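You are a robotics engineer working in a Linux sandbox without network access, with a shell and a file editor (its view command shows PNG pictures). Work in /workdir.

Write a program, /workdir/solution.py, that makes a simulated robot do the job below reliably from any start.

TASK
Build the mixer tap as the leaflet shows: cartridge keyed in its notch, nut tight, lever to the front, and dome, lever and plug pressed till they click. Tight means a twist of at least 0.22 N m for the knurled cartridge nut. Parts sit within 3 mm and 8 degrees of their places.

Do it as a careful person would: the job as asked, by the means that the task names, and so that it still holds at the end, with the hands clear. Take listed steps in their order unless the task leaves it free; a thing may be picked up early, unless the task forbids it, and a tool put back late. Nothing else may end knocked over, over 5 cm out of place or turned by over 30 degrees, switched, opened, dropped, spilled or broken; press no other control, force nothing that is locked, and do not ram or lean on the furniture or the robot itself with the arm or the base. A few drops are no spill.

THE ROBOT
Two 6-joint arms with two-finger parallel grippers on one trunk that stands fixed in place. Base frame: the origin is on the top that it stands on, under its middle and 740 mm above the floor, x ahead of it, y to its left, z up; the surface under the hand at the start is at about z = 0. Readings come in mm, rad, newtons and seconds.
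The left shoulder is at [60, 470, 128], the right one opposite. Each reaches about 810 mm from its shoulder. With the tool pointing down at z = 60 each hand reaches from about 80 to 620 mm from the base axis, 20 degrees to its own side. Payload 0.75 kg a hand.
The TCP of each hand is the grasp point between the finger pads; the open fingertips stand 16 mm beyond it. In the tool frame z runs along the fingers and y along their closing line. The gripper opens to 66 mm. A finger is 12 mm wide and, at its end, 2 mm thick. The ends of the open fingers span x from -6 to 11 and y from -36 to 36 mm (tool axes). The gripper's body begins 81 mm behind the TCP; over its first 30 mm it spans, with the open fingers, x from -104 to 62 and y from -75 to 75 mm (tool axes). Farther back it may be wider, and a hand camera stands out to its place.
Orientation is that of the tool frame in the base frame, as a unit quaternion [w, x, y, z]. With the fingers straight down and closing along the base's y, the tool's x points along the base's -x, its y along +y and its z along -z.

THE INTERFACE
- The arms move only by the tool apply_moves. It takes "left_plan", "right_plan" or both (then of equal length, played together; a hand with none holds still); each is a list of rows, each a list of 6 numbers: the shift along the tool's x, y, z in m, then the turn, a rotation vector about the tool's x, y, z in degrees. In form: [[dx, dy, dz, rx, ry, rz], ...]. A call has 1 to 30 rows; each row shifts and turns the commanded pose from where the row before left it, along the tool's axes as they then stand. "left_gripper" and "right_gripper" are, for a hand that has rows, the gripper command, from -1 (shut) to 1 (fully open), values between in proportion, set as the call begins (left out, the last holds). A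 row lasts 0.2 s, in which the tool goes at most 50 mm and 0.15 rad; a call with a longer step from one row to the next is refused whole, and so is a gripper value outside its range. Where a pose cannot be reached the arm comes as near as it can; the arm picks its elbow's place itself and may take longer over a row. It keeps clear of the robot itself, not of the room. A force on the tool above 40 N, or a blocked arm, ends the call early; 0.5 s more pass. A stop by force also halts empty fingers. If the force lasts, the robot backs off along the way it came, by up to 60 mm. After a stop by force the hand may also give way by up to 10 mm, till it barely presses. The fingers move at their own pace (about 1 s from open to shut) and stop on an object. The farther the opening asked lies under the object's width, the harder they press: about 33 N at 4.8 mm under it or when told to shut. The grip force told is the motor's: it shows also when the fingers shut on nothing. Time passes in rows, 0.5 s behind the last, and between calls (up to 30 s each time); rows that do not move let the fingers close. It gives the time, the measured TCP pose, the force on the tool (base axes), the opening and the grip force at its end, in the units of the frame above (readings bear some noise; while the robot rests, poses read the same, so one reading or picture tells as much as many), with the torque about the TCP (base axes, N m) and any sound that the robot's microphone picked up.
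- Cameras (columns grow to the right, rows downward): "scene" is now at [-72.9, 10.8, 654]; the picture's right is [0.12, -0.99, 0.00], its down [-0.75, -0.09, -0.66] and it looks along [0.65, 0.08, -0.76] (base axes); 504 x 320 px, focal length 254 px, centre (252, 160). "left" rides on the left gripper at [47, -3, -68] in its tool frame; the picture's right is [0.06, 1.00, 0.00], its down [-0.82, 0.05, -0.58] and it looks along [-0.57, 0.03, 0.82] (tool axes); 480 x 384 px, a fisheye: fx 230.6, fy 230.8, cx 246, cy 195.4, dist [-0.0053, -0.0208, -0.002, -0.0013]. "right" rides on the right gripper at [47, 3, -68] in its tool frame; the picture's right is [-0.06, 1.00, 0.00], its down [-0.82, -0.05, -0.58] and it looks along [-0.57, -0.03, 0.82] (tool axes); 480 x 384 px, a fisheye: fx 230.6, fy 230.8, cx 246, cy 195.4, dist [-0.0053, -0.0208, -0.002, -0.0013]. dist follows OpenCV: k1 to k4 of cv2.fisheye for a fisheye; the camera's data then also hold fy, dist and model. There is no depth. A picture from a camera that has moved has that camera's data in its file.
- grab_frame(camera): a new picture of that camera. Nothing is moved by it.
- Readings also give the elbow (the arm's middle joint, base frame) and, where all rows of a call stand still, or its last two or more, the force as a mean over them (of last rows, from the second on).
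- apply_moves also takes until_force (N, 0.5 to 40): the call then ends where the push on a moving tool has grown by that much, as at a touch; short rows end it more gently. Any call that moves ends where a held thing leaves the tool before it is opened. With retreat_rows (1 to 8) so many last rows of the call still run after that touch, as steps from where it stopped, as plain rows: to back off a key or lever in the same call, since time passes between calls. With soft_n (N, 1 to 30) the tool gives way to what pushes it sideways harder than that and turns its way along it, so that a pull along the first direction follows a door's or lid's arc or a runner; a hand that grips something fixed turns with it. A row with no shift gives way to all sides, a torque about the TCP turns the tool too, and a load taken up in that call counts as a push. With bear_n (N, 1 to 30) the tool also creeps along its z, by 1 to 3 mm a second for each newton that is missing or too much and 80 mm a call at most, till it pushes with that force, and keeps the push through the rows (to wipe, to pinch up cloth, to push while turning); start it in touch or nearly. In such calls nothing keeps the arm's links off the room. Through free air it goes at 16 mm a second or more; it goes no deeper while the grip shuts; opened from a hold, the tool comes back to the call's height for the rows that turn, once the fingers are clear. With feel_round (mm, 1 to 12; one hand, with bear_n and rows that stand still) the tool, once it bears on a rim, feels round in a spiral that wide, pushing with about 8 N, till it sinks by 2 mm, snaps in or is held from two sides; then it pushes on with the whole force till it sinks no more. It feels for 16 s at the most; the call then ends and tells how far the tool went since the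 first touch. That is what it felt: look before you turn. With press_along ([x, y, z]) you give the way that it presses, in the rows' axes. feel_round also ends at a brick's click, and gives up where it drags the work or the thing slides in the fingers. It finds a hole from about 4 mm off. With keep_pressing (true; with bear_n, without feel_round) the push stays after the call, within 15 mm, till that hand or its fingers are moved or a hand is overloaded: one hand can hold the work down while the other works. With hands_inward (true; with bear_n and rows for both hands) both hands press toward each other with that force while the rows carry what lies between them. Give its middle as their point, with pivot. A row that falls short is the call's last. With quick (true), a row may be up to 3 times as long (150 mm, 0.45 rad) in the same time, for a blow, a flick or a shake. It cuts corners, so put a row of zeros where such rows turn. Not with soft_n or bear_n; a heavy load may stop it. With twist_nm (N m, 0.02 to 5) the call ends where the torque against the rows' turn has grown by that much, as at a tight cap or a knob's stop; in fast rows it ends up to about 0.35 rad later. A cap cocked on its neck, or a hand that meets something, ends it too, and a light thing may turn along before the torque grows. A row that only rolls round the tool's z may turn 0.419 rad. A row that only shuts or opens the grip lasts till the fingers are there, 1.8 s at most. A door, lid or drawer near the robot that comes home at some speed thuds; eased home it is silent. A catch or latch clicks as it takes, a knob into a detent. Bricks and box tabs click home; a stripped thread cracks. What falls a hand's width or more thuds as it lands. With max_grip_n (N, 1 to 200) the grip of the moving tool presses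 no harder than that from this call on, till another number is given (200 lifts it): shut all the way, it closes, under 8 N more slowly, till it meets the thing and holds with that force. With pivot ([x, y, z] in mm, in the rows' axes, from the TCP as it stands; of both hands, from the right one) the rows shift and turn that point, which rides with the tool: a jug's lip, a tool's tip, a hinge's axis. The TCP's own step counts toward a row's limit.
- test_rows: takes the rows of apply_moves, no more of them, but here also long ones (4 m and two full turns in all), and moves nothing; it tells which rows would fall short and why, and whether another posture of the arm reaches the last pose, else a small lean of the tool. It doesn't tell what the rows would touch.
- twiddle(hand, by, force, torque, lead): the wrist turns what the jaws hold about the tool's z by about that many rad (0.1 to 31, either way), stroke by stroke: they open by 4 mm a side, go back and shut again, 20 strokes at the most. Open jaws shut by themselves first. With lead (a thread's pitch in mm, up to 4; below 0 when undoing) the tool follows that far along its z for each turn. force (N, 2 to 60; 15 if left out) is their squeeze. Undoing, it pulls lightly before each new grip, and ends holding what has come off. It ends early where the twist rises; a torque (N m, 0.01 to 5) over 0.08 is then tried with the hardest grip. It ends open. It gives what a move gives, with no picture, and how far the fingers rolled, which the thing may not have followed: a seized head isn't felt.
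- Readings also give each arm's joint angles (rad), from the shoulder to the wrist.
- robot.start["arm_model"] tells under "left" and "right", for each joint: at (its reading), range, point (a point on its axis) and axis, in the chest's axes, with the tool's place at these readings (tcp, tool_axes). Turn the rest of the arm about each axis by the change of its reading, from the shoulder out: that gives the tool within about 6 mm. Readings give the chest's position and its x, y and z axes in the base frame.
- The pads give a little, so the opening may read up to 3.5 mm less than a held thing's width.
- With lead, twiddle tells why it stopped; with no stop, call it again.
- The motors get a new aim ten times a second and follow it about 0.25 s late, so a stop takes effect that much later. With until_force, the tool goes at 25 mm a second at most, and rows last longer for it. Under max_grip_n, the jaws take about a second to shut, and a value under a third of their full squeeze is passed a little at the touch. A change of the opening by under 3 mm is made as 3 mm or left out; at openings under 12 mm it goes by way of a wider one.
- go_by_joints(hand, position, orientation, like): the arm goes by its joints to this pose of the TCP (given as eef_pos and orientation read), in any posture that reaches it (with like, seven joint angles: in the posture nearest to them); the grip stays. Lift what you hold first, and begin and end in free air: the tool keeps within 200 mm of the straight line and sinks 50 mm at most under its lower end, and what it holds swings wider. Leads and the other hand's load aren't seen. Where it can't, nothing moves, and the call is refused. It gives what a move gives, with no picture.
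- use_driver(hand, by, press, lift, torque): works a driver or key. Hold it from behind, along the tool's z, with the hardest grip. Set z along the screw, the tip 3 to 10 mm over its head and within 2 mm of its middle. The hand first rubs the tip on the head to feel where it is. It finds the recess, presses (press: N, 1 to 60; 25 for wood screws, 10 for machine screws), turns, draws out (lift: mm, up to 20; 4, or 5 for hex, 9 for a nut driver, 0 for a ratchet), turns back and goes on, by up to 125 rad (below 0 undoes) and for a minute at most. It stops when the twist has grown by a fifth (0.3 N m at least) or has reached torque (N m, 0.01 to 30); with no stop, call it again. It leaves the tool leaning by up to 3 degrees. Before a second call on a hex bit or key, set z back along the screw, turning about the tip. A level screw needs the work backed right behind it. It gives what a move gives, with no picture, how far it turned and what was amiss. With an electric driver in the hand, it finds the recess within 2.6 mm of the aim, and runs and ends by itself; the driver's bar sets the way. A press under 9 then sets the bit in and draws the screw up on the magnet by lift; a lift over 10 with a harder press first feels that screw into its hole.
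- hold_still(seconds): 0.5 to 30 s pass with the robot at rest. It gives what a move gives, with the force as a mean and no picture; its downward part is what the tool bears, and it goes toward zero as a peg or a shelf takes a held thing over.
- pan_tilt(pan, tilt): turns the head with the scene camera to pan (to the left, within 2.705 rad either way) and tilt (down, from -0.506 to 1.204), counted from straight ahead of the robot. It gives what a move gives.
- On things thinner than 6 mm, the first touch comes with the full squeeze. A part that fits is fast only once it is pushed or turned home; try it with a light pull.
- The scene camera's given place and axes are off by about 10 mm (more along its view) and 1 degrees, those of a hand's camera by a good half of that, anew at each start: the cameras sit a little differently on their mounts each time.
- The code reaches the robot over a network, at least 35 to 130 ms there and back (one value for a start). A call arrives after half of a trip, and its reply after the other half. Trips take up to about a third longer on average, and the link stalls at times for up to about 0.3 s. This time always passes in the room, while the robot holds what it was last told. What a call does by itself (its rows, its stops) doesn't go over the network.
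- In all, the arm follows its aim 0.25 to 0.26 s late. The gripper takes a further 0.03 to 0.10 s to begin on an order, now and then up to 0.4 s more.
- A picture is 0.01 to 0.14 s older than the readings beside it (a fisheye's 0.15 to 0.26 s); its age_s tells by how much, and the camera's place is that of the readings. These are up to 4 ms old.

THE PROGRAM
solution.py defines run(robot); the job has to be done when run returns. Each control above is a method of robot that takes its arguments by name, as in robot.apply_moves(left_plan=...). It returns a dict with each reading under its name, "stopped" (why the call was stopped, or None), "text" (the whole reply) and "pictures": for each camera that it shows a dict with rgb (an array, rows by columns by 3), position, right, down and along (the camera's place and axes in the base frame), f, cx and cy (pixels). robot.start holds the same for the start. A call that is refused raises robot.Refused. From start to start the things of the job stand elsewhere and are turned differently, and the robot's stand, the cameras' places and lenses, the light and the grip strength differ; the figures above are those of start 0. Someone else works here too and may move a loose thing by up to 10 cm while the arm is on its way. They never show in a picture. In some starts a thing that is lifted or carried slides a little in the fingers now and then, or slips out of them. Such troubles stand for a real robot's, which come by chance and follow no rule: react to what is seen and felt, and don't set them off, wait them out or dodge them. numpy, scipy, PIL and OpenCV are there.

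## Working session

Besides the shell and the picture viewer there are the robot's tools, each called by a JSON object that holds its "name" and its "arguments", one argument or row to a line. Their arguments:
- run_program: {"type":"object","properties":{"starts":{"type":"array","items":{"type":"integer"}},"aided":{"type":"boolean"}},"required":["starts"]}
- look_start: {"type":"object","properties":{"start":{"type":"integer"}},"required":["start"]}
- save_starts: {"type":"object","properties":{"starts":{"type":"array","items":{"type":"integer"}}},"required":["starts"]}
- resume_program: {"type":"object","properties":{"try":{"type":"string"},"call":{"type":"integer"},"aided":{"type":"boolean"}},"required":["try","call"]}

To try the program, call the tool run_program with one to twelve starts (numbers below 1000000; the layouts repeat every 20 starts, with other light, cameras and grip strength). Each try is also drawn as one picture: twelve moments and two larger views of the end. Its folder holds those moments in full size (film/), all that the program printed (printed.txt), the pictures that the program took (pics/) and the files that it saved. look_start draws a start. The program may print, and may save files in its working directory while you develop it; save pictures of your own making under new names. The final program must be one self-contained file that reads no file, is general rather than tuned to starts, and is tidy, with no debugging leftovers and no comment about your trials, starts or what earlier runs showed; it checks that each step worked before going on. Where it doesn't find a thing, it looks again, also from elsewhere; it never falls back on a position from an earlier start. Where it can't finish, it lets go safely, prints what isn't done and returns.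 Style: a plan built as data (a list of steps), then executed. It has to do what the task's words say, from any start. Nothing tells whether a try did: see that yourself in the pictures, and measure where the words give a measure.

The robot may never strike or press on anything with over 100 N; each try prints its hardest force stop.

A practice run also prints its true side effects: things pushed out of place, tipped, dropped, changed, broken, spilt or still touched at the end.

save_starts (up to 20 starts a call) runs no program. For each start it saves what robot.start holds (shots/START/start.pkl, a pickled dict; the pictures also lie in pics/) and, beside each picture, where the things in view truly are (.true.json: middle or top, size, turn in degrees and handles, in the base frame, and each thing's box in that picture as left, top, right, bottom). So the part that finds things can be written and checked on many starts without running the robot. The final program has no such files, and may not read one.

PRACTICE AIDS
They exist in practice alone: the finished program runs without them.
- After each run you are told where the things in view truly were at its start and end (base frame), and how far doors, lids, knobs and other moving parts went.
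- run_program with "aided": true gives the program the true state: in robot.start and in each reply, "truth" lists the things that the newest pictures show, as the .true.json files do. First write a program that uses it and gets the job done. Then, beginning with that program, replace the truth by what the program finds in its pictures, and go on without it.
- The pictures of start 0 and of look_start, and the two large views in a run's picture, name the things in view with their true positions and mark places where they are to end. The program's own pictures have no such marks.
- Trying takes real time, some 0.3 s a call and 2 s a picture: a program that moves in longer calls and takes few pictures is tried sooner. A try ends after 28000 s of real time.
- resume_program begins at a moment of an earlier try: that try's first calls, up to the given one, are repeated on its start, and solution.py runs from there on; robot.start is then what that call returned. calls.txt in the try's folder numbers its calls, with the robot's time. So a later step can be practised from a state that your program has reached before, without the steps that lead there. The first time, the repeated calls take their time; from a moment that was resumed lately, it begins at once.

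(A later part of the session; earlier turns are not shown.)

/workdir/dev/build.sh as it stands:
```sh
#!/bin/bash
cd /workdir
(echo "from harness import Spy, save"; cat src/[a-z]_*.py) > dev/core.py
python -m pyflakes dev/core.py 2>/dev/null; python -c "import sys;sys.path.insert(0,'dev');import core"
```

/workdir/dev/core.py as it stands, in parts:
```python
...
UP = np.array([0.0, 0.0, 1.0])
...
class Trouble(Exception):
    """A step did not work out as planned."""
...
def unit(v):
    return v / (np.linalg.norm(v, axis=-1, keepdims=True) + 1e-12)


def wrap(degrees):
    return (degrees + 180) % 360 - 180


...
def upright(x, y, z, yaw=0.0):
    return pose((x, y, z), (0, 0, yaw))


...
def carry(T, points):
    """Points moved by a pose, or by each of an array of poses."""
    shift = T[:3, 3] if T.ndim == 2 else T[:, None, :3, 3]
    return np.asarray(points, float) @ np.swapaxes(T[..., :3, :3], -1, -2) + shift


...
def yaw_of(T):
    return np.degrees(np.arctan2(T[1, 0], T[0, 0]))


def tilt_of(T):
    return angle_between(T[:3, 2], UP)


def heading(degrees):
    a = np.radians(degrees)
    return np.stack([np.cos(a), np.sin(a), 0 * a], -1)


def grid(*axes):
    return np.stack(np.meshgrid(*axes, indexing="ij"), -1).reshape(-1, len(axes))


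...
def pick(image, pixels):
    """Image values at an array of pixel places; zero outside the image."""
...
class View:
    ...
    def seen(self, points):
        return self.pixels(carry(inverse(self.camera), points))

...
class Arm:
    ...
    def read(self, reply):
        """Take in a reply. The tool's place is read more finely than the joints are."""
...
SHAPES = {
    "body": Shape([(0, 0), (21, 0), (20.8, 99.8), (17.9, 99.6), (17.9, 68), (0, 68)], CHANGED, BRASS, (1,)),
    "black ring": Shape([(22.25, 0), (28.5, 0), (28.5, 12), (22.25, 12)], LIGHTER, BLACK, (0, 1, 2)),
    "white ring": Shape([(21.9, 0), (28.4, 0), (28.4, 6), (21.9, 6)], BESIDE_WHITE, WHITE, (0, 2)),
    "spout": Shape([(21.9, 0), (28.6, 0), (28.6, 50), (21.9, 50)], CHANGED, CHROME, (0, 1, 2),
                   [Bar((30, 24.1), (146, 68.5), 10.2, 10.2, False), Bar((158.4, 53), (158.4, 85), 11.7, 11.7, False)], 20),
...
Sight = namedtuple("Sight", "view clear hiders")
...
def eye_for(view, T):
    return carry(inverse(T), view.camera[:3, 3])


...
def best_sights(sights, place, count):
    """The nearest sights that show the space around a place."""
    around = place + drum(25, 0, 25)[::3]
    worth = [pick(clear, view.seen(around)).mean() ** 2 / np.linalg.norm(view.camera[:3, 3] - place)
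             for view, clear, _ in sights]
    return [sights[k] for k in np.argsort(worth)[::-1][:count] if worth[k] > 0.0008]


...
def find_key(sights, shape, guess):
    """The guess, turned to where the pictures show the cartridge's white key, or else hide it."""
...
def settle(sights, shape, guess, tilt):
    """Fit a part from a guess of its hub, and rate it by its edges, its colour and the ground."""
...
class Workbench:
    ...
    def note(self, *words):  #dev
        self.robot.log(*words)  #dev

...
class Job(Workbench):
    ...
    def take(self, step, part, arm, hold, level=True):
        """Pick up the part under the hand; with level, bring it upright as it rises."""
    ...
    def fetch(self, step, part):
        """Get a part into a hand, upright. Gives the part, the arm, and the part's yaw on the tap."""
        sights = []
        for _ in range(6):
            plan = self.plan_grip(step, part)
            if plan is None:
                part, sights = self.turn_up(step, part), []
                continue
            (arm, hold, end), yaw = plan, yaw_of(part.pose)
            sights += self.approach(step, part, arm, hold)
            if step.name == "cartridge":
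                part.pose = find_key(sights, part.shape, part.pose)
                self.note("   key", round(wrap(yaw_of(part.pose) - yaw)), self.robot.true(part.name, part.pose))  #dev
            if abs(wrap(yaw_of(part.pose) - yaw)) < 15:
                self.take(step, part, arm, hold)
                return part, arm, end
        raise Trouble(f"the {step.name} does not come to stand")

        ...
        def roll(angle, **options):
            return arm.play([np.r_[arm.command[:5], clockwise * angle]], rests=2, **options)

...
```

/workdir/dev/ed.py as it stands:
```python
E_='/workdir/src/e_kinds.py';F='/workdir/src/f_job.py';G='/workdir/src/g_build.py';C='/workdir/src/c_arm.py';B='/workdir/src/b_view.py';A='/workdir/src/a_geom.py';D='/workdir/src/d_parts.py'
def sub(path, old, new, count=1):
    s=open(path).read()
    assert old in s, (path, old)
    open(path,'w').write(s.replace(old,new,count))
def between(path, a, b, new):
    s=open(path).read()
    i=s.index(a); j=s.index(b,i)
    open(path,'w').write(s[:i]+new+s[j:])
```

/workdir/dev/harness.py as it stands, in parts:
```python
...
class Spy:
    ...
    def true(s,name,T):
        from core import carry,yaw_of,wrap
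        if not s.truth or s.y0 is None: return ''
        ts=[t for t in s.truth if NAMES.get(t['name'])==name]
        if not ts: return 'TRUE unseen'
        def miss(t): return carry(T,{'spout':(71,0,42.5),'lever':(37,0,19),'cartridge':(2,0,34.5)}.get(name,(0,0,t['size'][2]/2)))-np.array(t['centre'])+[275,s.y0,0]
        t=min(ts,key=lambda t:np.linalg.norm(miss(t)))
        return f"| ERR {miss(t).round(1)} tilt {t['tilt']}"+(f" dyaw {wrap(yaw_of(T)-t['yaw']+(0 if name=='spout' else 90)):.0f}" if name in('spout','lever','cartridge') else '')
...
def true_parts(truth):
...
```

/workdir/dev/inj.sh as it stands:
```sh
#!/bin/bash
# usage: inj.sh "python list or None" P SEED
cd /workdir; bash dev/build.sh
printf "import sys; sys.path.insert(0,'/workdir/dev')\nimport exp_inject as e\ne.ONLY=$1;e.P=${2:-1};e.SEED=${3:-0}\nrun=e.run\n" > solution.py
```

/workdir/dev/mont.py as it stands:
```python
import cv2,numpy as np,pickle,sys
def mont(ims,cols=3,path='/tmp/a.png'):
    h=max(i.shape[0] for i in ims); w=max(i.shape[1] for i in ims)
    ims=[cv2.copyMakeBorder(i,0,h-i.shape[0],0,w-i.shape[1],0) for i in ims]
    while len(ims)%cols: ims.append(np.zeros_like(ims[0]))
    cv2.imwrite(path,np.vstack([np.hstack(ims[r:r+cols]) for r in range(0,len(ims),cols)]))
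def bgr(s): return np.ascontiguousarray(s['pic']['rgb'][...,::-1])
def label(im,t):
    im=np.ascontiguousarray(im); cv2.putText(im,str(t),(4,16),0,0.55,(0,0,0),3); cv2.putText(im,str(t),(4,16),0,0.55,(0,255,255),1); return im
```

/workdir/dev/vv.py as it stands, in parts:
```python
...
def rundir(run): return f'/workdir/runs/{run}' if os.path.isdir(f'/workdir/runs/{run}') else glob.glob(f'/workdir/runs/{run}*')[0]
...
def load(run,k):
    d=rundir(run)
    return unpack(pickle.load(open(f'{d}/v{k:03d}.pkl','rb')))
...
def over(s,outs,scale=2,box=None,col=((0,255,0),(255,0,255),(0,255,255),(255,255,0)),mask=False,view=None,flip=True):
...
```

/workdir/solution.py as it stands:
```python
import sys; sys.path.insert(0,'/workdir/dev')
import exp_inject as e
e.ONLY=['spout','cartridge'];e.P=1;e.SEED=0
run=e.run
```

```bash
cd /workdir; cat src/b_view.py | sed -n 1,125p; cat dev/ev0.py
```

```text
# ------------------------------------------------------------------ outlines
# An outline is an array of edge samples. Each row holds a point, the edge's direction,
# the direction across the edge, and how the colour changes in that direction.

LIGHTER = np.full(3, 0.58)
WARMER = np.array([1.06, 0.0, -1.06])
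REDDER = np.array([1.2, -1.2, 0.0])
BESIDE_WHITE = np.array([0.2, -0.4, -1.0])
PLAINER = np.array([-0.4, 0.3, 1.1])
DARKER, COOLER, CHANGED = -LIGHTER, -WARMER, np.zeros(3)


def line(a, b, across, change, count):
    a, b = np.array(a, float), np.array(b, float)
    points = a + (b - a) * ((np.arange(count) + 0.5) / count)[:, None]
    return np.hstack([points, np.tile(np.r_[unit(b - a), across, change], (count, 1))])


def circle(radius, z, change, count, start=0.0, end=360.0):
    out = heading(start + (end - start) * (np.arange(count) + 0.5) / count)
    return np.hstack([radius * out + z * UP, np.cross(UP, out), out, np.tile(change, (count, 1))])


def sides(radius, low, high, change, count, eye):
    """The two edges of an upright cylinder as seen from eye."""
    towards = np.degrees(np.arctan2(eye[1], eye[0]))
    half = np.degrees(np.arccos(min(radius / (np.hypot(*eye[:2]) + 1e-9), 1)))
    return np.vstack([line(radius * out + low * UP, radius * out + high * UP, out, change, count)
                      for out in heading(np.array([towards - half, towards + half]))])


def placed(T, outline):
    """An outline moved by a pose, or by each of an array of poses."""
    points, turn = carry(T, outline[:, :3]), np.swapaxes(T[..., :3, :3], -1, -2)
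    return np.concatenate([points, outline[:, 3:6] @ turn, outline[:, 6:9] @ turn, outline[:, 9:] + 0 * points], -1)


def drum(radius, low, high):
    """Corner points of a cylinder."""
    rim = radius * heading(np.arange(0.0, 360, 15))
    return np.vstack([rim + low * UP, rim + high * UP])


# ------------------------------------------------------------------ pictures

def pick(image, pixels):
    """Image values at an array of pixel places; zero outside the image."""
    flat = pixels.reshape(-1, 2).astype(np.float32)
    count = len(flat)
    flat = np.vstack([flat, np.zeros((1024 - count % 1024, 2), np.float32)]).reshape(-1, 1024, 2)
    values = cv2.remap(image, flat, None, cv2.INTER_LINEAR)
    return values.reshape(-1, *image.shape[2:])[:count].reshape(pixels.shape[:-1] + image.shape[2:])


def response(step, change):
    """How strongly colour steps go the way that an outline expects."""
    return np.where(np.any(change, -1), (step * change).sum(-1), 0.6 * np.linalg.norm(step, axis=-1))


class View:
    """A picture, its lens, the camera's pose and the pixels that nothing hides."""

    def __init__(self, picture):
        self.rgb = cv2.GaussianBlur(np.asarray(picture["rgb"], np.float32), (0, 0), 0.6)
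        self.focal = np.array([picture["f"], picture.get("fy", picture["f"])])
        self.centre = np.array([picture["cx"], picture["cy"]]) - 0.5
        self.fisheye = picture.get("dist")
        axes = np.array([picture["right"], picture["down"], picture["along"]]).T
        left, _, right = np.linalg.svd(axes)
        self.camera = pose(picture["position"], left @ right)
        self.blurred, self.grains = {}, {}
        self.white, self.registered = self.rgb.mean((0, 1)) + 4, False
        rows, columns = np.indices(self.rgb.shape[:2])
        self.clear = np.zeros(rows.shape, np.float32)
        self.clear[3:-3, 3:-3] = 1
        if self.fisheye is not None:
            self.clear[np.hypot(columns - self.centre[0], rows - self.centre[1]) > self.focal[0]] = 0

    def pixels(self, points):
        """Pixel places of points that are given in the camera's frame."""
        off_axis = np.hypot(points[..., 0], points[..., 1]) + 1e-9
        angle = np.minimum(np.arctan2(off_axis, points[..., 2]), 1.5)
        if self.fisheye is None:
            radius = np.tan(angle)
        else:
            radius = angle * np.polyval([*self.fisheye[::-1], 1], angle * angle)
        return points[..., :2] * (radius / off_axis)[..., None] * self.focal + self.centre

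    def seen(self, points):
        return self.pixels(carry(inverse(self.camera), points))

    def without(self, solids):
        """The mask of clear pixels, less those that the given convex solids cover."""
        clear = self.clear.copy()
        for corners in solids:
            ahead = carry(inverse(self.camera), corners)
            ahead = ahead[ahead[:, 2] > 0]
            if len(ahead) > 2:
                cv2.fillConvexPoly(clear, cv2.convexHull(self.pixels(ahead).round().astype(np.int32)), 0)
        return clear

    def balance(self, points, clear):
        """Take the usual colour at these points as the measure of all colours."""
        places = self.seen(points)
        places = places[pick(clear, places) > 0.99]
        if len(places):
            self.white = np.median(pick(self.rgb, places), 0) + 4

    def tinted(self, colours, tint):
        """Which colours lie within the bounds tint."""
        shades = np.log((colours + 4) / self.white) @ [[1 / 3, 1, -0.5], [1 / 3, 0, 1], [1 / 3, -1, -0.5]]
        return ((shades > np.min(tint, 1)) & (shades < np.max(tint, 1))).all(-1)

    def project(self, outline):
        """Pixel places and outward normals of an outline given in the camera's frame."""
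        points = outline[..., :3]
        places = self.pixels(points)
        along = unit(self.pixels(points + 0.1 * outline[..., 3:6]) - places)
        normals = np.stack([along[..., 1], -along[..., 0]], -1)
        across = self.pixels(points + 0.1 * outline[..., 6:9]) - places
        return places, normals * np.sign((normals * across).sum(-1, keepdims=True))

    def match(self, outline, reach, clear):
"""Initial survey on saved views."""
import sys; sys.path.insert(0,'/workdir/dev')
from cases import *
from harness import true_parts
from multiprocessing import Pool
cv2.setNumThreads(1)
class Fake(Workbench):
    def __init__(s): s.parts=[Part("body", upright(0, 0, PLATE_TOP), fitted=True)];s.guide=s.parts[0];s.log=[]
    def note(s,*a): s.log.append(a)
    def tour(s,stops): return []
def work(r):
    log=open(rundir(r)+'/log.txt').read().split('CHECKPOINT step0')[0].split(' found ')[0]
    S=[load(r,int(k)) for k in re.findall(r'look (\d+) ',log)];t0=time.time()
    T=true_parts(S[0]['truth']) if S[0]['truth'] else []
    for s in S[1:]:
        if s['truth'] and any(t['name']=='tap body' for t in s['truth']):
            for n,P in true_parts(s['truth']):
                if not any(n==m and np.linalg.norm(P[:3,3]-Q[:3,3])<20 for m,Q in T): T.append((n,P))
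    j=Fake();j.survey([s.name for s in PLAN],[s['view'] for s in S])
    out=[]
    for p,l in zip(j.parts[1:],j.log):
        Q=min([Q for n,Q in T if n==p.name] or [np.eye(4)],key=lambda Q:np.linalg.norm(Q[:3,3]-p.pose[:3,3]))
        d=difference(p.pose,Q);e=np.linalg.norm(d[:3]);a=np.linalg.norm(d[3:]) if p.shape.bars else angle_between(p.pose[:3,2],Q[:3,2])
        out.append((p.name,f"{p.name[:3]} {l[-1]:.2f}"+(f" !{e:.0f}/{a:.0f}" if e>2.5 or a>8 else '')))
    print(r,len(out),' '.join(o[1] for o in sorted(out)),round(time.time()-t0),flush=True)
if __name__=='__main__':
    runs=sys.argv[1:] or ['031_start%d'%k for k in (1,4,6,11,12,17)]+['032_start0','033_start2','033_start3','034_start5','034_start8','036_start16']
    with Pool(2) as p: p.map(work,runs,1)
```

```bash
cd /workdir; cat > /tmp/e.py <<'E'
import sys; sys.path.insert(0,'/workdir/dev')
from ed import *
between(E_,'def find_key(','def settle(','''def find_key(sights, shape, guess):
    """The guess, turned to where the pictures show the cartridge's white key on its blue wall,
    or else to a side that none of them shows."""
    yaws = np.arange(0, 360, 3)
    points, evidence = 18 * heading(yaws)[:, None] + np.outer([22, 27, 32], UP), 0
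    for view, clear, _ in sights:
        places, towards = view.seen(carry(guess, points)), unit(eye_for(view, guess) - points)
        facing = (towards * heading(yaws)[:, None]).sum(-1)
        weight = (facing > np.maximum(0.45 * np.hypot(towards[..., 0], towards[..., 1]), 0.2)) * pick(clear, places)
        blueness = np.log(pick(view.rgb, places) + 4) - np.log(view.white)
        blueness = blueness[..., 2] - blueness[..., 0]
        evidence += (np.clip((1 - blueness) / 0.4, -0.5, 1) * weight).sum(1)
    evidence = sum(np.roll(evidence, by) * (4 - abs(by)) for by in range(-3, 4)) + heading(yaws)[:, 0]
    return guess @ upright(0, 0, 0, yaws[evidence.argmax()])


''')
E
python /tmp/e.py && bash dev/build.sh; cat > dev/ev4.py <<'E'
"""key finding on standing cartridges"""
import sys; sys.path.insert(0,'/workdir/dev')
from vv import *
from harness import true_parts
import re
sh=SHAPES['cartridge']
def truth_of(S):
    for s in S[::-1]:
        if s['truth'] and any(t['name']=='tap body' for t in s['truth']):
            for n,P in true_parts(s['truth']):
                if n=='cartridge': return P
runs=['031_start%d'%k for k in (1,4,6,11,12,17)]+['032_start0','032_start6','032_start11','033_start1','033_start2','033_start3','034_start5','034_start8','036_start16','037_start0','037_start1','037_start12']
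for r in runs:
    log=open(rundir(r)+'/log.txt').read()
    S=[load(r,int(k)) for k in re.findall(r'look (\d+) ',log.split('CHECKPOINT step0')[0].split(' found ')[0])]
    if 'view' not in S[0]: continue
    P=truth_of(S);out=[]
    if P is not None:
        G=upright(*P[:3,3],yaw_of(P)+100)
        ss=best_sights([Sight(s['view'],s['view'].clear,[]) for s in S if s['view'].registered],carry(P,sh.middle),5)
        out.append(('survey',round(yaw_of(P)),round(wrap(yaw_of(find_key(ss,sh,G))-yaw_of(P)))))
    for k in re.findall(r'look (\d+) spot cartridge',log):
        s=load(r,int(k));P=truth_of([s])
        G=[p for n,p in s['parts'] if n=='cartridge'][0]
        if P is None or tilt_of(G)>10: continue
        G=G@upright(0,0,0,100);v=s['view'];e=eye_for(v,P)
        out.append((round(np.degrees(np.arctan2(e[1],e[0]))),round(wrap(yaw_of(find_key([Sight(v,v.clear,[])],sh,G))-yaw_of(P)))))
    print(r,out)
T=upright(143.6,232.7,12.5,-40)
for ks in ((219,220,221),(235,),(236,)):
    ss=[Sight(s['view'],s['view'].clear,[]) for s in (load('037_start12',k) for k in ks)]
    print(ks,yaw_of(find_key(ss,SHAPES['cartridge'],T)))
E
python dev/ev4.py
```

```text
031_start1 [('survey', -145, 136), (23, 3), (24, 2), (22, 2)]
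031_start4 [('survey', 103, 4), (-1, 0), (0, 1), (0, 1)]
031_start6 [('survey', -145, -167)]
031_start11 [('survey', -145, 136), (26, 4), (27, 4), (27, 2)]
031_start12 [('survey', -145, -173)]
031_start17 [('survey', -145, -167)]
032_start0 [('survey', -145, -167), (19, 3), (16, 4), (16, 1)]
032_start6 [('survey', -145, -167), (22, 5), (21, 4), (21, 1)]
032_start11 [('survey', -145, 136), (26, 5), (26, 5), (26, 2)]
033_start1 [('survey', -145, 136), (18, 5), (19, 2), (19, 2)]
033_start2 [('survey', -145, -167), (-115, 161)]
033_start3 [('survey', -145, 115), (61, 94)]
034_start5 [('survey', -145, -167)]
034_start8 [('survey', -145, 175)]
036_start16 [('survey', -145, -170), (-46, 47)]
037_start0 [('survey', -145, -167), (30, 2), (30, 4), (30, 1), (-35, -2), (-35, 2), (-36, 1)]
037_start1 [('survey', -145, 136), (17, 1), (16, 4), (16, 2), (15, 0), (17, 0), (16, 0)]
037_start12 [('survey', -145, -176), (-32, 5), (-34, 6), (-34, 6), (-46, -8), (-47, -6), (-46, -6), (-3, 1), (-4, 1), (-4, 4)]
(219, 220, 221) 110.0
(235,) -6.999999999999995
(236,) -4.0
```

```bash
cd /workdir; cat > /tmp/t.py <<'E'
import sys; sys.path.insert(0,'/workdir/dev')
from vv import *
from harness import true_parts
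import re
sh=SHAPES['cartridge']
ims=[]
for r in ('031_start1','031_start6','037_start12','034_start8'):
    log=open(rundir(r)+'/log.txt').read()
    S=[load(r,int(k)) for k in re.findall(r'look (\d+) ',log.split('CHECKPOINT step0')[0].split(' found ')[0])]
    P=[P for s in S if s['truth'] and any(t['name']=='tap body' for t in s['truth']) for n,P in true_parts(s['truth']) if n=='cartridge'][-1]
    ss=best_sights([Sight(s['view'],s['view'].clear,[]) for s in S if s['view'].registered],carry(P,sh.middle),5)
    for v,_,_ in ss:
        s=[s for s in S if s['view'] is v][0]
        ims.append(cv2.resize(over(s,[carry(P,[[18,0,22],[18,0,32]])],4,(carry(P,sh.middle),35)),(250,250)))
mont(ims,5)
E
python /tmp/t.py
```

```text
(no output)
```

View /tmp/a.png

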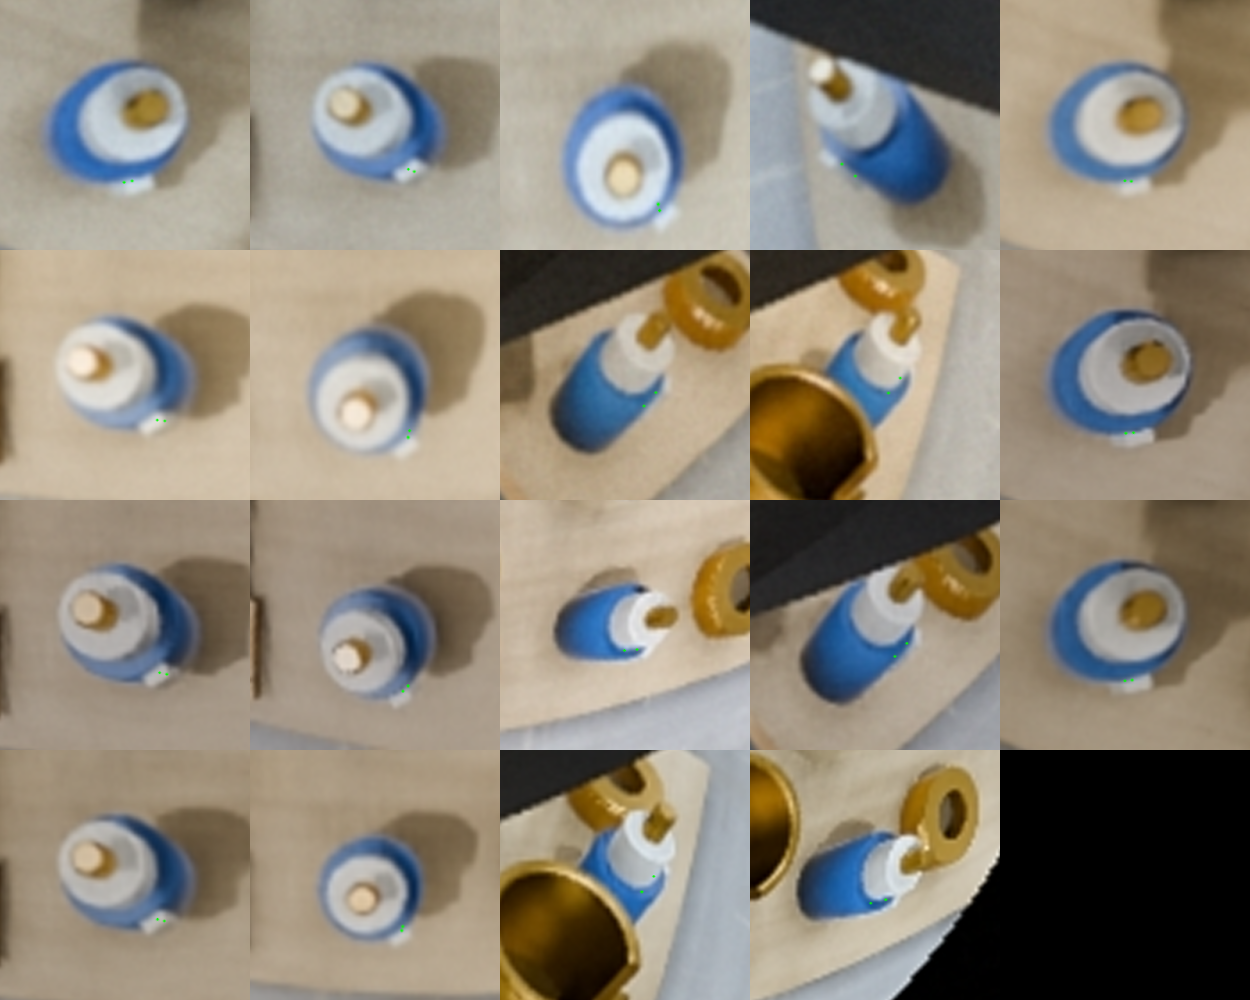

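```bash
cd /workdir; cat > /tmp/e.py <<'E'
import sys; sys.path.insert(0,'/workdir/dev')
from ed import *
between(E_,'def find_key(','def settle(','''def find_key(sights, shape, guess):
    """The guess, turned to where the pictures show the cartridge's white key, on its blue wall
    or sticking out of it, or else to a side that none of them shows."""
    turns = np.array([upright(0, 0, 0, yaw) for yaw in range(0, 360, 3)])
    keys, contrast = carry(turns, grid([18.5, 20], [-2, 0, 2], [24, 31, 38])), 0.02 * turns[:, 0, 0]
    for view, clear, _ in sights:
        places, eye = view.seen(carry(guess, keys)), eye_for(view, guess)
        in_sight = shape.in_sight(keys.reshape(-1, 3), eye, bars=False).reshape(len(turns), -1)
        white = (pick(view.rgb, places) / view.white * [1.25, 1.15, 1]).min(-1)
        on_wall = (unit(eye - keys) * turns[:, None, :3, 0]).sum(-1) > 0.45
        beside = np.where(on_wall, 0.35, np.maximum(np.roll(white, 7, 0), np.roll(white, -7, 0)))
        contrast += (np.clip(white - beside, -0.1, 0.4) * in_sight * pick(clear, places)).sum(1)
    return guess @ turns[np.argmax(sum(np.roll(contrast, by) for by in (-1, 0, 1)))]


''')
E
python /tmp/e.py && bash dev/build.sh; python dev/ev4.py
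```

```text
031_start1 [('survey', -145, -2), (23, 3), (24, 2), (22, 2)]
031_start4 [('survey', 103, 1), (-1, 0), (0, 1), (0, -2)]
031_start6 [('survey', -145, -5)]
031_start11 [('survey', -145, -2), (26, 1), (27, 4), (27, 5)]
031_start12 [('survey', -145, -2)]
031_start17 [('survey', -145, -11)]
032_start0 [('survey', -145, -2), (19, 3), (16, 4), (16, 1)]
032_start6 [('survey', -145, -5), (22, 113), (21, 106), (21, 1)]
032_start11 [('survey', -145, -2), (26, 2), (26, 5), (26, 5)]
033_start1 [('survey', -145, -2), (18, 2), (19, 2), (19, 2)]
033_start2 [('survey', -145, -2), (-115, 119)]
033_start3 [('survey', -145, -5), (61, -170)]
034_start5 [('survey', -145, -2)]
034_start8 [('survey', -145, -2)]
036_start16 [('survey', -145, -2), (-46, 14)]
037_start0 [('survey', -145, -2), (30, 2), (30, 4), (30, 4), (-35, 4), (-35, 2), (-36, 4)]
037_start1 [('survey', -145, -2), (17, 1), (16, 1), (16, -1), (15, -3), (17, -3), (16, 0)]
037_start12 [('survey', -145, -2), (-32, 2), (-34, 3), (-34, -3), (-46, -89), (-47, -93), (-46, 42), (-3, -2), (-4, 1), (-4, 1)]
(219, 220, 221) -34.0
(235,) -85.00000000000001
(236,) -91.0
```

```bash
cd /workdir; cat > /tmp/e.py <<'E'
import sys; sys.path.insert(0,'/workdir/dev')
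from ed import *
between(E_,'''        white = (pick(view.rgb, places) / view.white * [1.25''','''    return guess @ turns[np.argmax(sum(np.roll(contrast''','''        shades = (pick(view.rgb, places) + 4) / view.white
        white, blue = (shades * [1.25, 1.15, 1]).min(-1), np.log(shades[..., 2] / shades[..., 0])
        on_wall = (unit(eye - keys) * turns[:, None, :3, 0]).sum(-1) > 0.45
        whiter = np.where(on_wall, 0.6 * (1 - blue), white - np.maximum(np.roll(white, 7, 0), np.roll(white, -7, 0)))
        contrast += (np.clip(whiter, -0.1, 0.4) * in_sight * pick(clear, places)).sum(1)
''')
E
python /tmp/e.py && bash dev/build.sh; python dev/ev4.py
```

```text
031_start1 [('survey', -145, -2), (23, 3), (24, 2), (22, 2)]
031_start4 [('survey', 103, 1), (-1, 0), (0, 1), (0, -2)]
031_start6 [('survey', -145, -5)]
031_start11 [('survey', -145, -2), (26, 1), (27, 4), (27, 5)]
031_start12 [('survey', -145, -2)]
031_start17 [('survey', -145, -155)]
032_start0 [('survey', -145, -2), (19, 3), (16, 4), (16, 1)]
032_start6 [('survey', -145, -5), (22, 113), (21, 106), (21, 4)]
032_start11 [('survey', -145, -2), (26, 2), (26, 5), (26, 5)]
033_start1 [('survey', -145, -2), (18, 2), (19, 2), (19, 2)]
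033_start2 [('survey', -145, -2), (-115, 119)]
033_start3 [('survey', -145, -5), (61, -170)]
034_start5 [('survey', -145, -2)]
034_start8 [('survey', -145, -2)]
036_start16 [('survey', -145, -2), (-46, 14)]
037_start0 [('survey', -145, -2), (30, 2), (30, 4), (30, 4), (-35, 4), (-35, 2), (-36, -11)]
037_start1 [('survey', -145, -2), (17, 1), (16, 1), (16, -1), (15, -3), (17, -3), (16, 0)]
037_start12 [('survey', -145, -2), (-32, 2), (-34, 3), (-34, -9), (-46, -89), (-47, -93), (-46, 42), (-3, -2), (-4, 1), (-4, 1)]
(219, 220, 221) -34.0
(235,) -85.00000000000001
(236,) -91.0
```

```bash
cd /workdir; cat > /tmp/t.py <<'E'
import sys; sys.path.insert(0,'/workdir/dev')
from vv import *
import re
sh=SHAPES['cartridge'];ims=[]
for r,idx in (('032_start6',0),('033_start2',0),('033_start3',0),('037_start12',3)):
    log=open(rundir(r)+'/log.txt').read()
    ks=[k for k in re.findall(r'look (\d+) spot cartridge',log) if tilt_of([p for n,p in load(r,int(k))['parts'] if n=='cartridge'][0])<10]
    s=load(r,int(ks[idx]));G=[p for n,p in s['parts'] if n=='cartridge'][0];v=s['view']
    K=find_key([Sight(v,v.clear,[])],sh,G)
    turns=np.array([upright(0,0,0,y) for y in range(0,360,6)]);keys=carry(turns, grid([18.5, 20], [0], [24, 31, 38]));eye=eye_for(v,G)
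    on=(unit(eye - keys) * turns[:, None, :3, 0]).sum(-1) > 0.45
    ims.append(cv2.resize(over(s,[carry(G,keys[on]),carry(K,grid([18.5,20],[-2,0,2],[24,31,38]))],4,(carry(G,sh.middle),60)),(400,400)))
mont(ims,4)
E
python /tmp/t.py
```

```text
(no output)
```

View /tmp/a.png

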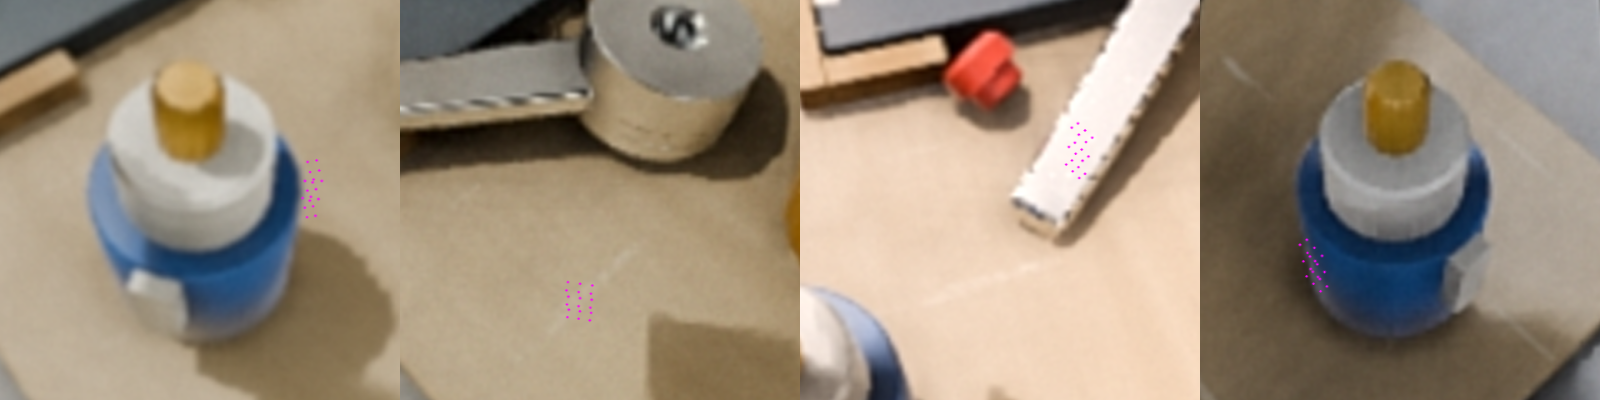

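```bash
cd /workdir; cat > /tmp/e.py <<'E'
import sys; sys.path.insert(0,'/workdir/dev')
from ed import *
between(E_,'''    keys, contrast = carry(turns, grid([18.5, 20]''','''    return guess @ turns[np.argmax(sum(np.roll(contrast''','''    keys, contrast = np.vstack(carry(turns, grid([18.5, 20], [-2, 0, 2], [24, 31, 38]))), 0.02 * turns[:, 0, 0]
    for view, clear, _ in sights:
        places, eye, beyond = view.seen(carry(guess, keys)), eye_for(view, guess), keys * [1.12, 1.12, 1]
        shades = (pick(view.rgb, places) + 4) / view.white
        white, blue = (shades * [1.25, 1.15, 1]).min(-1), np.log(shades[:, 2] / shades[:, 0])
        beside = np.maximum(*(np.roll(white, way * len(keys) // len(turns)) for way in (7, -7)))
        whiter = np.where(shape.in_sight(beyond, 2 * beyond - eye, bars=False), white - beside, 0.6 * (1 - blue))
        weight = shape.in_sight(keys, eye, bars=False) * pick(clear, places)
        contrast += (np.clip(whiter, -0.1, 0.4) * weight).reshape(len(turns), -1).sum(1)
''')
E
python /tmp/e.py && bash dev/build.sh; python dev/ev4.py
```

```text
031_start1 [('survey', -145, -2), (23, 3), (24, 2), (22, 2)]
031_start4 [('survey', 103, 1), (-1, -3), (0, 1), (0, -2)]
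031_start6 [('survey', -145, -5)]
031_start11 [('survey', -145, -2), (26, 4), (27, 4), (27, 5)]
031_start12 [('survey', -145, -2)]
031_start17 [('survey', -145, -161)]
032_start0 [('survey', -145, -2), (19, 3), (16, 1), (16, 1)]
032_start6 [('survey', -145, -5), (22, 8), (21, 4), (21, 1)]
032_start11 [('survey', -145, -2), (26, 8), (26, 5), (26, 5)]
033_start1 [('survey', -145, -2), (18, 5), (19, 2), (19, 2)]
033_start2 [('survey', -145, -2), (-115, 143)]
033_start3 [('survey', -145, -5), (61, 73)]
034_start5 [('survey', -145, -2)]
034_start8 [('survey', -145, -2)]
036_start16 [('survey', -145, -2), (-46, 29)]
037_start0 [('survey', -145, -2), (30, 5), (30, 4), (30, 4), (-35, -5), (-35, -4), (-36, -5)]
037_start1 [('survey', -145, -2), (17, 1), (16, 1), (16, -1), (15, 0), (17, 0), (16, 0)]
037_start12 [('survey', -145, -2), (-32, -4), (-34, -6), (-34, -6), (-46, -14), (-47, -12), (-46, -9), (-3, -2), (-4, -2), (-4, 1)]
(219, 220, 221) -34.0
(235,) -13.000000000000007
(236,) -10.000000000000005
```

```bash
cd /workdir; cat > /tmp/t.py <<'E'
import sys; sys.path.insert(0,'/workdir/dev')
from vv import *
from harness import true_parts
import re
sh=SHAPES['cartridge']
ims=[]
for r in ('031_start17',):
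    log=open(rundir(r)+'/log.txt').read()
    S=[load(r,int(k)) for k in re.findall(r'look (\d+) ',log.split('CHECKPOINT step0')[0].split(' found ')[0])]
    P=[P for s in S if s['truth'] and any(t['name']=='tap body' for t in s['truth']) for n,P in true_parts(s['truth']) if n=='cartridge'][-1]
    ss=best_sights([Sight(s['view'],s['view'].clear,[]) for s in S if s['view'].registered],carry(P,sh.middle),5)
    for v,_,_ in ss:
        s=[s for s in S if s['view'] is v][0]
        K=find_key([Sight(v,v.clear,[])],sh,P)
        ims.append(cv2.resize(over(s,[carry(P,[[18,0,22],[18,0,32]]),carry(K,[[18,0,22],[18,0,32]])],4,(carry(P,sh.middle),35)),(250,250)))
mont(ims,5)
E
python /tmp/t.py
```

```text
(no output)
```

View /tmp/a.png

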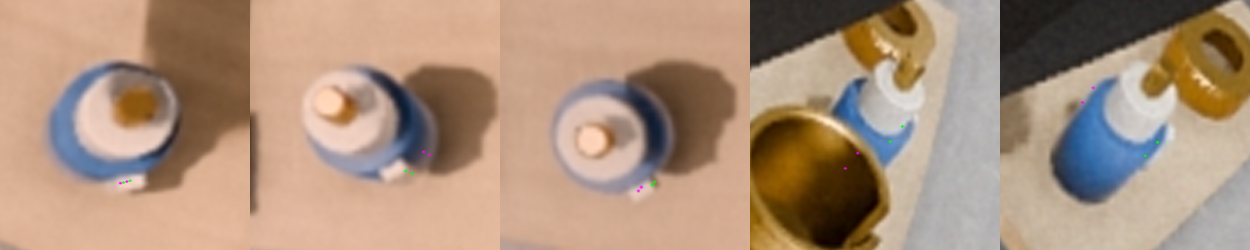

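```bash
cd /workdir; cat > /tmp/e.py <<'E'
import sys; sys.path.insert(0,'/workdir/dev')
from ed import *
sub(E_,"white - beside, 0.6 * (1 - blue))","white - beside, 0.45 - abs(blue - 0.35))")
between(G,'''            if step.name == "cartridge":
                part.pose = find_key''','''        raise Trouble(f"the {step.name} does not come to stand")''','''            seen = find_key(sights, part.shape, part.pose) if step.name == "cartridge" else part.pose
            self.note("   key", round(wrap(yaw_of(seen) - yaw)), self.robot.true(part.name, seen))  #dev
            if abs(wrap(yaw_of(seen) - yaw)) < 14:
                self.take(step, part, arm, hold)
                return part, arm, end
            part.pose = seen
''')
E
python /tmp/e.py && bash dev/build.sh; python dev/ev4.py | tail -22 | cut -c1-170
```

```text
031_start1 [('survey', -145, -2), (23, 9), (24, 5), (22, 5)]
031_start4 [('survey', 103, 1), (-1, -3), (0, 1), (0, -2)]
031_start6 [('survey', -145, -5)]
031_start11 [('survey', -145, -2), (26, 7), (27, 4), (27, 5)]
031_start12 [('survey', -145, -2)]
031_start17 [('survey', -145, -8)]
032_start0 [('survey', -145, -2), (19, 3), (16, 4), (16, 1)]
032_start6 [('survey', -145, -5), (22, 11), (21, 7), (21, 4)]
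032_start11 [('survey', -145, -2), (26, 8), (26, 5), (26, 5)]
033_start1 [('survey', -145, -2), (18, 5), (19, 5), (19, 2)]
033_start2 [('survey', -145, -2), (-115, 119)]
033_start3 [('survey', -145, -5), (61, 49)]
034_start5 [('survey', -145, -2)]
034_start8 [('survey', -145, -2)]
036_start16 [('survey', -145, -2), (-46, -43)]
037_start0 [('survey', -145, -2), (30, 5), (30, 4), (30, 4), (-35, 1), (-35, -4), (-36, -5)]
037_start1 [('survey', -145, -2), (17, 4), (16, 4), (16, 2), (15, 0), (17, 0), (16, -3)]
037_start12 [('survey', -145, -2), (-32, -4), (-34, -6), (-34, -6), (-46, -14), (-47, -12), (-46, -9), (-3, -2), (-4, -2), (-4, 1)]
(219, 220, 221) -34.0
(235,) -10.000000000000005
(236,) -10.000000000000005
```

```bash
cd /workdir; python - <<'E'
import sys; sys.path.insert(0,'/workdir/dev')
from ed import *
sub(E_,"grid([18.5, 20], [-2, 0, 2], [24, 31, 38])","grid([18, 20], [-2.7, 0, 2.7], [24, 31, 38])")
sub(E_,"sum(np.roll(contrast, by) for by in (-1, 0, 1))","sum(np.roll(contrast, by) for by in range(-2, 3))")
E
bash dev/build.sh; python dev/ev4.py | tail -22 | cut -c1-170
```

```text
031_start1 [('survey', -145, 1), (23, 6), (24, 5), (22, -1)]
031_start4 [('survey', 103, 1), (-1, -3), (0, -2), (0, -5)]
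031_start6 [('survey', -145, -2)]
031_start11 [('survey', -145, 1), (26, 7), (27, 7), (27, 2)]
031_start12 [('survey', -145, 1)]
031_start17 [('survey', -145, -5)]
032_start0 [('survey', -145, 1), (19, 0), (16, -2), (16, -2)]
032_start6 [('survey', -145, -2), (22, 8), (21, 4), (21, -2)]
032_start11 [('survey', -145, 1), (26, 8), (26, 8), (26, 2)]
033_start1 [('survey', -145, 1), (18, 2), (19, -1), (19, -1)]
033_start2 [('survey', -145, -2), (-115, 119)]
033_start3 [('survey', -145, -5), (61, 52)]
034_start5 [('survey', -145, -2)]
034_start8 [('survey', -145, 1)]
036_start16 [('survey', -145, -2), (-46, -43)]
037_start0 [('survey', -145, -2), (30, 8), (30, 4), (30, 4), (-35, -2), (-35, -1), (-36, -2)]
037_start1 [('survey', -145, 1), (17, 1), (16, -2), (16, -4), (15, -3), (17, -3), (16, -3)]
037_start12 [('survey', -145, -2), (-32, -1), (-34, -3), (-34, -3), (-46, -11), (-47, -12), (-46, -12), (-3, -2), (-4, -2), (-4, 4)]
(219, 220, 221) -34.0
(235,) -10.000000000000005
(236,) -10.000000000000005
```

```bash
cd /workdir; bash dev/inj.sh "['nut','dome','lever','plug']" 1 0
```

```text
(no output)
```

{"name": "run_program", "arguments": {
  "starts": [10,13,14,15],
  "aided": true
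}}

```text
start 10: the program ran to its end; ended at 1531 s after 877 calls; force stops 1, the hardest at 40 N; side effects: none; picture: runs/038_start10/film.png
truly, at the start (base frame, mm): black base ring middle [245.0, 95.0, 26.0], turned -90.0 degrees; white slide ring middle [245.0, 190.0, 23.0], turned -90.0 degrees; white slide ring middle [330.0, 150.0, 23.0], turned -90.0 degrees; swivel spout middle [420.0, 137.0, 60.0], turned 90.0 degrees; blue tap cartridge middle [226.0, -174.0, 47.0], turned 144.0 degrees; knurled cartridge nut middle [245.0, -260.0, 22.0], turned -90.0 degrees; chrome dome middle [330.0, -175.0, 35.0], turned -90.0 degrees; tap lever middle [420.0, -143.0, 37.0], turned 0.0 degrees; red lever plug middle [330.0, -265.0, 19.0], turned -90.0 degrees; tap body middle [275.0, -40.0, 68.0], turned -90.0 degrees; tap parts board middle [330.0, -40.0, 28.0], turned -90.0 degrees; mixer tap leaflet middle [650.0, 31.0, 133.0], turned -89.0 degrees; blue work t-shirt middle [378.0, 429.0, 54.0], its own corners (two of the hem, then the upper outer ends) [[467.0, 399.0, 2.0], [418.0, 418.0, 1.0], [481.0, 490.0, 16.0], [451.0, 472.0, 5.0]], the middle of its top edge [348.0, 434.0, 98.0], 10% lying open; folded blue t-shirt middle [391.0, -497.0, 29.0], turned -89.0 degrees; folded blue t-shirt middle [397.0, -493.0, 9.0], turned -91.0 degrees
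truly, at the end (base frame, mm): black base ring middle [275.0, -39.0, 30.0], turned -97.0 degrees; white slide ring middle [275.0, -38.0, 95.0], turned -96.0 degrees; white slide ring middle [276.0, -39.0, 39.0], turned -99.0 degrees; swivel spout middle [207.0, -20.0, 84.0], turned 165.0 degrees; blue tap cartridge middle [274.0, -38.0, 126.0], turned -90.0 degrees; chrome dome middle [275.0, -39.0, 122.0], turned 63.0 degrees; tap lever middle [199.0, -350.0, 16.0], turned 107.0 degrees; red lever plug middle [315.0, -321.0, 19.0], turned -124.0 degrees; blue work t-shirt middle [378.0, 429.0, 54.0], its own corners (two of the hem, then the upper outer ends) [[467.0, 399.0, 2.0], [418.0, 418.0, 1.0], [481.0, 490.0, 16.0], [451.0, 472.0, 5.0]], the middle of its top edge [348.0, 434.0, 98.0], 10% lying open; folded blue t-shirt middle [391.0, -498.0, 29.0], turned -89.0 degrees; folded blue t-shirt middle [397.0, -493.0, 9.0], turned -91.0 degrees; tap body middle [275.0, -39.0, 68.0], turned -90.0 degrees; tap parts board middle [330.0, -39.0, 28.0], turned -90.0 degrees
nut: dropped on purpose
dome: dropped on purpose
lever: dropped on purpose
lever: there is no way to take the lever
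lever: there is no way to take the lever
lever: there is no way to take the lever
Stopped: the lever could not be fitted. Not done: lever, plug, pointing the spout

start 13: the program ran to its end; ended at 1767 s after 1061 calls; force stops 0; side effects: none; picture: runs/038_start13/film.png
truly, at the start (base frame, mm): black base ring middle [245.0, 195.0, 26.0], turned -90.0 degrees; white slide ring middle [245.0, 290.0, 23.0], turned -90.0 degrees; white slide ring middle [330.0, 250.0, 23.0], turned -90.0 degrees; swivel spout middle [420.0, 237.0, 60.0], turned 90.0 degrees; blue tap cartridge middle [244.0, -66.0, 47.0], turned -55.0 degrees; knurled cartridge nut middle [245.0, -160.0, 22.0], turned -90.0 degrees; chrome dome middle [330.0, -75.0, 35.0], turned -90.0 degrees; tap lever middle [420.0, -43.0, 37.0], turned 0.0 degrees; red lever plug middle [330.0, -165.0, 19.0], turned -90.0 degrees; tap body middle [275.0, 60.0, 68.0], turned -90.0 degrees; tap parts board middle [330.0, 60.0, 28.0], turned -90.0 degrees; folded blue t-shirt middle [391.0, -397.0, 29.0], turned -89.0 degrees; mixer tap leaflet middle [622.0, 80.0, 133.0], turned -89.0 degrees; folded blue t-shirt middle [397.0, -393.0, 9.0], turned -91.0 degrees; blue work t-shirt middle [378.0, 529.0, 54.0], its own corners (two of the hem, then the upper outer ends) [[467.0, 499.0, 2.0], [418.0, 518.0, 1.0], [481.0, 590.0, 16.0], [451.0, 572.0, 5.0]], the middle of its top edge [349.0, 534.0, 98.0], 10% lying open
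truly, at the end (base frame, mm): black base ring middle [274.0, 62.0, 30.0], turned -93.0 degrees; white slide ring middle [274.0, 62.0, 95.0], turned -116.0 degrees; white slide ring middle [274.0, 62.0, 39.0], turned -117.0 degrees; swivel spout middle [203.0, 62.0, 84.0], turned 180.0 degrees; chrome dome middle [274.0, 62.0, 122.0], turned 151.0 degrees; tap lever middle [237.0, 64.0, 167.0], turned -93.0 degrees; blue work t-shirt middle [378.0, 529.0, 54.0], its own corners (two of the hem, then the upper outer ends) [[467.0, 499.0, 2.0], [418.0, 518.0, 1.0], [481.0, 590.0, 16.0], [451.0, 572.0, 5.0]], the middle of its top edge [349.0, 534.0, 98.0], 10% lying open; folded blue t-shirt middle [391.0, -397.0, 29.0], turned -89.0 degrees; folded blue t-shirt middle [397.0, -393.0, 9.0], turned -91.0 degrees; tap body middle [274.0, 62.0, 68.0], turned -90.0 degrees; tap parts board middle [330.0, 61.0, 28.0], turned -90.0 degrees
nut: a pose is out of reach
nut: dropped on purpose
dome: dropped on purpose
lever: dropped on purpose
plug: dropped on purpose
plug: the plug is nowhere to be seen
plug: the plug is nowhere to be seen
plug: the plug is nowhere to be seen
Stopped: the plug could not be fitted. Not done: plug, pointing the spout

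start 14: the program ran to its end; ended at 1163 s after 818 calls; force stops 1, the hardest at 48 N; side effects: none; picture: runs/038_start14/film.png
truly, at the start (base frame, mm): black base ring middle [245.0, 95.0, 26.0], turned -90.0 degrees; white slide ring middle [245.0, 190.0, 23.0], turned -90.0 degrees; white slide ring middle [330.0, 150.0, 23.0], turned -90.0 degrees; swivel spout middle [420.0, 137.0, 60.0], turned 90.0 degrees; blue tap cartridge middle [244.0, -166.0, 47.0], turned -55.0 degrees; knurled cartridge nut middle [245.0, -260.0, 22.0], turned -90.0 degrees; chrome dome middle [330.0, -175.0, 35.0], turned -90.0 degrees; tap lever middle [420.0, -143.0, 37.0], turned 0.0 degrees; red lever plug middle [315.0, -236.0, 19.0], turned 64.0 degrees; tap body middle [275.0, -40.0, 68.0], turned -90.0 degrees; tap parts board middle [330.0, -40.0, 28.0], turned -90.0 degrees; mixer tap leaflet middle [646.0, 58.0, 133.0], turned -93.0 degrees; folded blue t-shirt middle [391.0, -497.0, 29.0], turned -89.0 degrees; folded blue t-shirt middle [397.0, -493.0, 9.0], turned -91.0 degrees; blue work t-shirt middle [378.0, 429.0, 54.0], its own corners (two of the hem, then the upper outer ends) [[467.0, 399.0, 2.0], [418.0, 418.0, 1.0], [481.0, 490.0, 16.0], [451.0, 472.0, 5.0]], the middle of its top edge [348.0, 434.0, 98.0], 10% lying open
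truly, at the end (base frame, mm): black base ring middle [274.0, -41.0, 30.0], turned -97.0 degrees; white slide ring middle [274.0, -41.0, 95.0], turned -102.0 degrees; white slide ring middle [275.0, -42.0, 39.0], turned -100.0 degrees; swivel spout middle [213.0, -6.0, 84.0], turned 150.0 degrees; chrome dome middle [274.0, -41.0, 122.0], turned -101.0 degrees; tap lever middle [237.0, -42.0, 167.0], turned -89.0 degrees; red lever plug middle [453.0, -343.0, 9.0], turned -56.0 degrees; blue work t-shirt middle [378.0, 429.0, 54.0], its own corners (two of the hem, then the upper outer ends) [[467.0, 399.0, 2.0], [418.0, 418.0, 1.0], [481.0, 490.0, 16.0], [451.0, 472.0, 5.0]], the middle of its top edge [348.0, 434.0, 98.0], 10% lying open; folded blue t-shirt middle [387.0, -509.0, 29.0], turned -88.0 degrees; folded blue t-shirt middle [392.0, -499.0, 9.0], turned -90.0 degrees; tap body middle [274.0, -41.0, 68.0], turned -90.0 degrees; tap parts board middle [329.0, -41.0, 28.0], turned -90.0 degrees
nut: dropped on purpose
dome: dropped on purpose
lever: dropped on purpose
plug: dropped on purpose
plug: there is no place to set the plug down
plug: the plug was not gripped across its middle
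plug: the plug is no longer where it was
Stopped: the plug could not be fitted. Not done: plug, pointing the spout

start 15: the program ran to its end; ended at 735 s after 543 calls; force stops 0; side effects: mx lever is still touched; picture: runs/038_start15/film.png
truly, at the start (base frame, mm): black base ring middle [245.0, 95.0, 26.0], turned -90.0 degrees; white slide ring middle [245.0, 190.0, 23.0], turned -90.0 degrees; white slide ring middle [330.0, 150.0, 23.0], turned -90.0 degrees; swivel spout middle [420.0, 137.0, 60.0], turned 90.0 degrees; blue tap cartridge middle [231.0, -171.0, 47.0], turned -19.0 degrees; knurled cartridge nut middle [245.0, -260.0, 22.0], turned -90.0 degrees; chrome dome middle [330.0, -175.0, 35.0], turned -90.0 degrees; tap lever middle [420.0, -143.0, 37.0], turned 0.0 degrees; red lever plug middle [330.0, -265.0, 19.0], turned -90.0 degrees; tap body middle [275.0, -40.0, 68.0], turned -90.0 degrees; tap parts board middle [330.0, -40.0, 28.0], turned -90.0 degrees; folded blue t-shirt middle [391.0, -497.0, 29.0], turned -89.0 degrees; folded blue t-shirt middle [397.0, -493.0, 9.0], turned -91.0 degrees; mixer tap leaflet middle [652.0, 20.0, 133.0], turned -91.0 degrees; blue work t-shirt middle [378.0, 429.0, 54.0], its own corners (two of the hem, then the upper outer ends) [[467.0, 399.0, 2.0], [418.0, 418.0, 1.0], [481.0, 490.0, 16.0], [451.0, 472.0, 5.0]], the middle of its top edge [348.0, 434.0, 98.0], 10% lying open
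truly, at the end (base frame, mm): black base ring middle [275.0, -41.0, 30.0], turned -98.0 degrees; white slide ring middle [275.0, -40.0, 95.0], turned -102.0 degrees; white slide ring middle [275.0, -40.0, 39.0], turned -124.0 degrees; swivel spout middle [206.0, -21.0, 84.0], turned 165.0 degrees; blue tap cartridge middle [273.0, -40.0, 126.0], turned -90.0 degrees; chrome dome middle [275.0, -40.0, 122.0], turned -85.0 degrees; tap lever middle [450.0, -89.0, 47.0], turned -105.0 degrees; tap parts board middle [330.0, -40.0, 28.0], turned -90.0 degrees; tap body middle [275.0, -40.0, 68.0], turned -90.0 degrees; mixer tap leaflet middle [652.0, 20.0, 133.0], turned -91.0 degrees; blue work t-shirt middle [378.0, 429.0, 54.0], its own corners (two of the hem, then the upper outer ends) [[467.0, 399.0, 2.0], [418.0, 418.0, 1.0], [481.0, 490.0, 16.0], [451.0, 472.0, 5.0]], the middle of its top edge [348.0, 434.0, 98.0], 10% lying open; folded blue t-shirt middle [397.0, -493.0, 9.0], turned -91.0 degrees; folded blue t-shirt middle [391.0, -497.0, 29.0], turned -89.0 degrees
nut: dropped on purpose
dome: dropped on purpose
lever: dropped on purpose
lever: row 19 steps farther than a row can; nothing moved
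lever: row 19 steps farther than a row can; nothing moved
lever: row 19 steps farther than a row can; nothing moved
Stopped: the lever could not be fitted. Not done: lever, plug, pointing the spout
The hands could not be taken clear: row 19 steps farther than a row can; nothing moved
```

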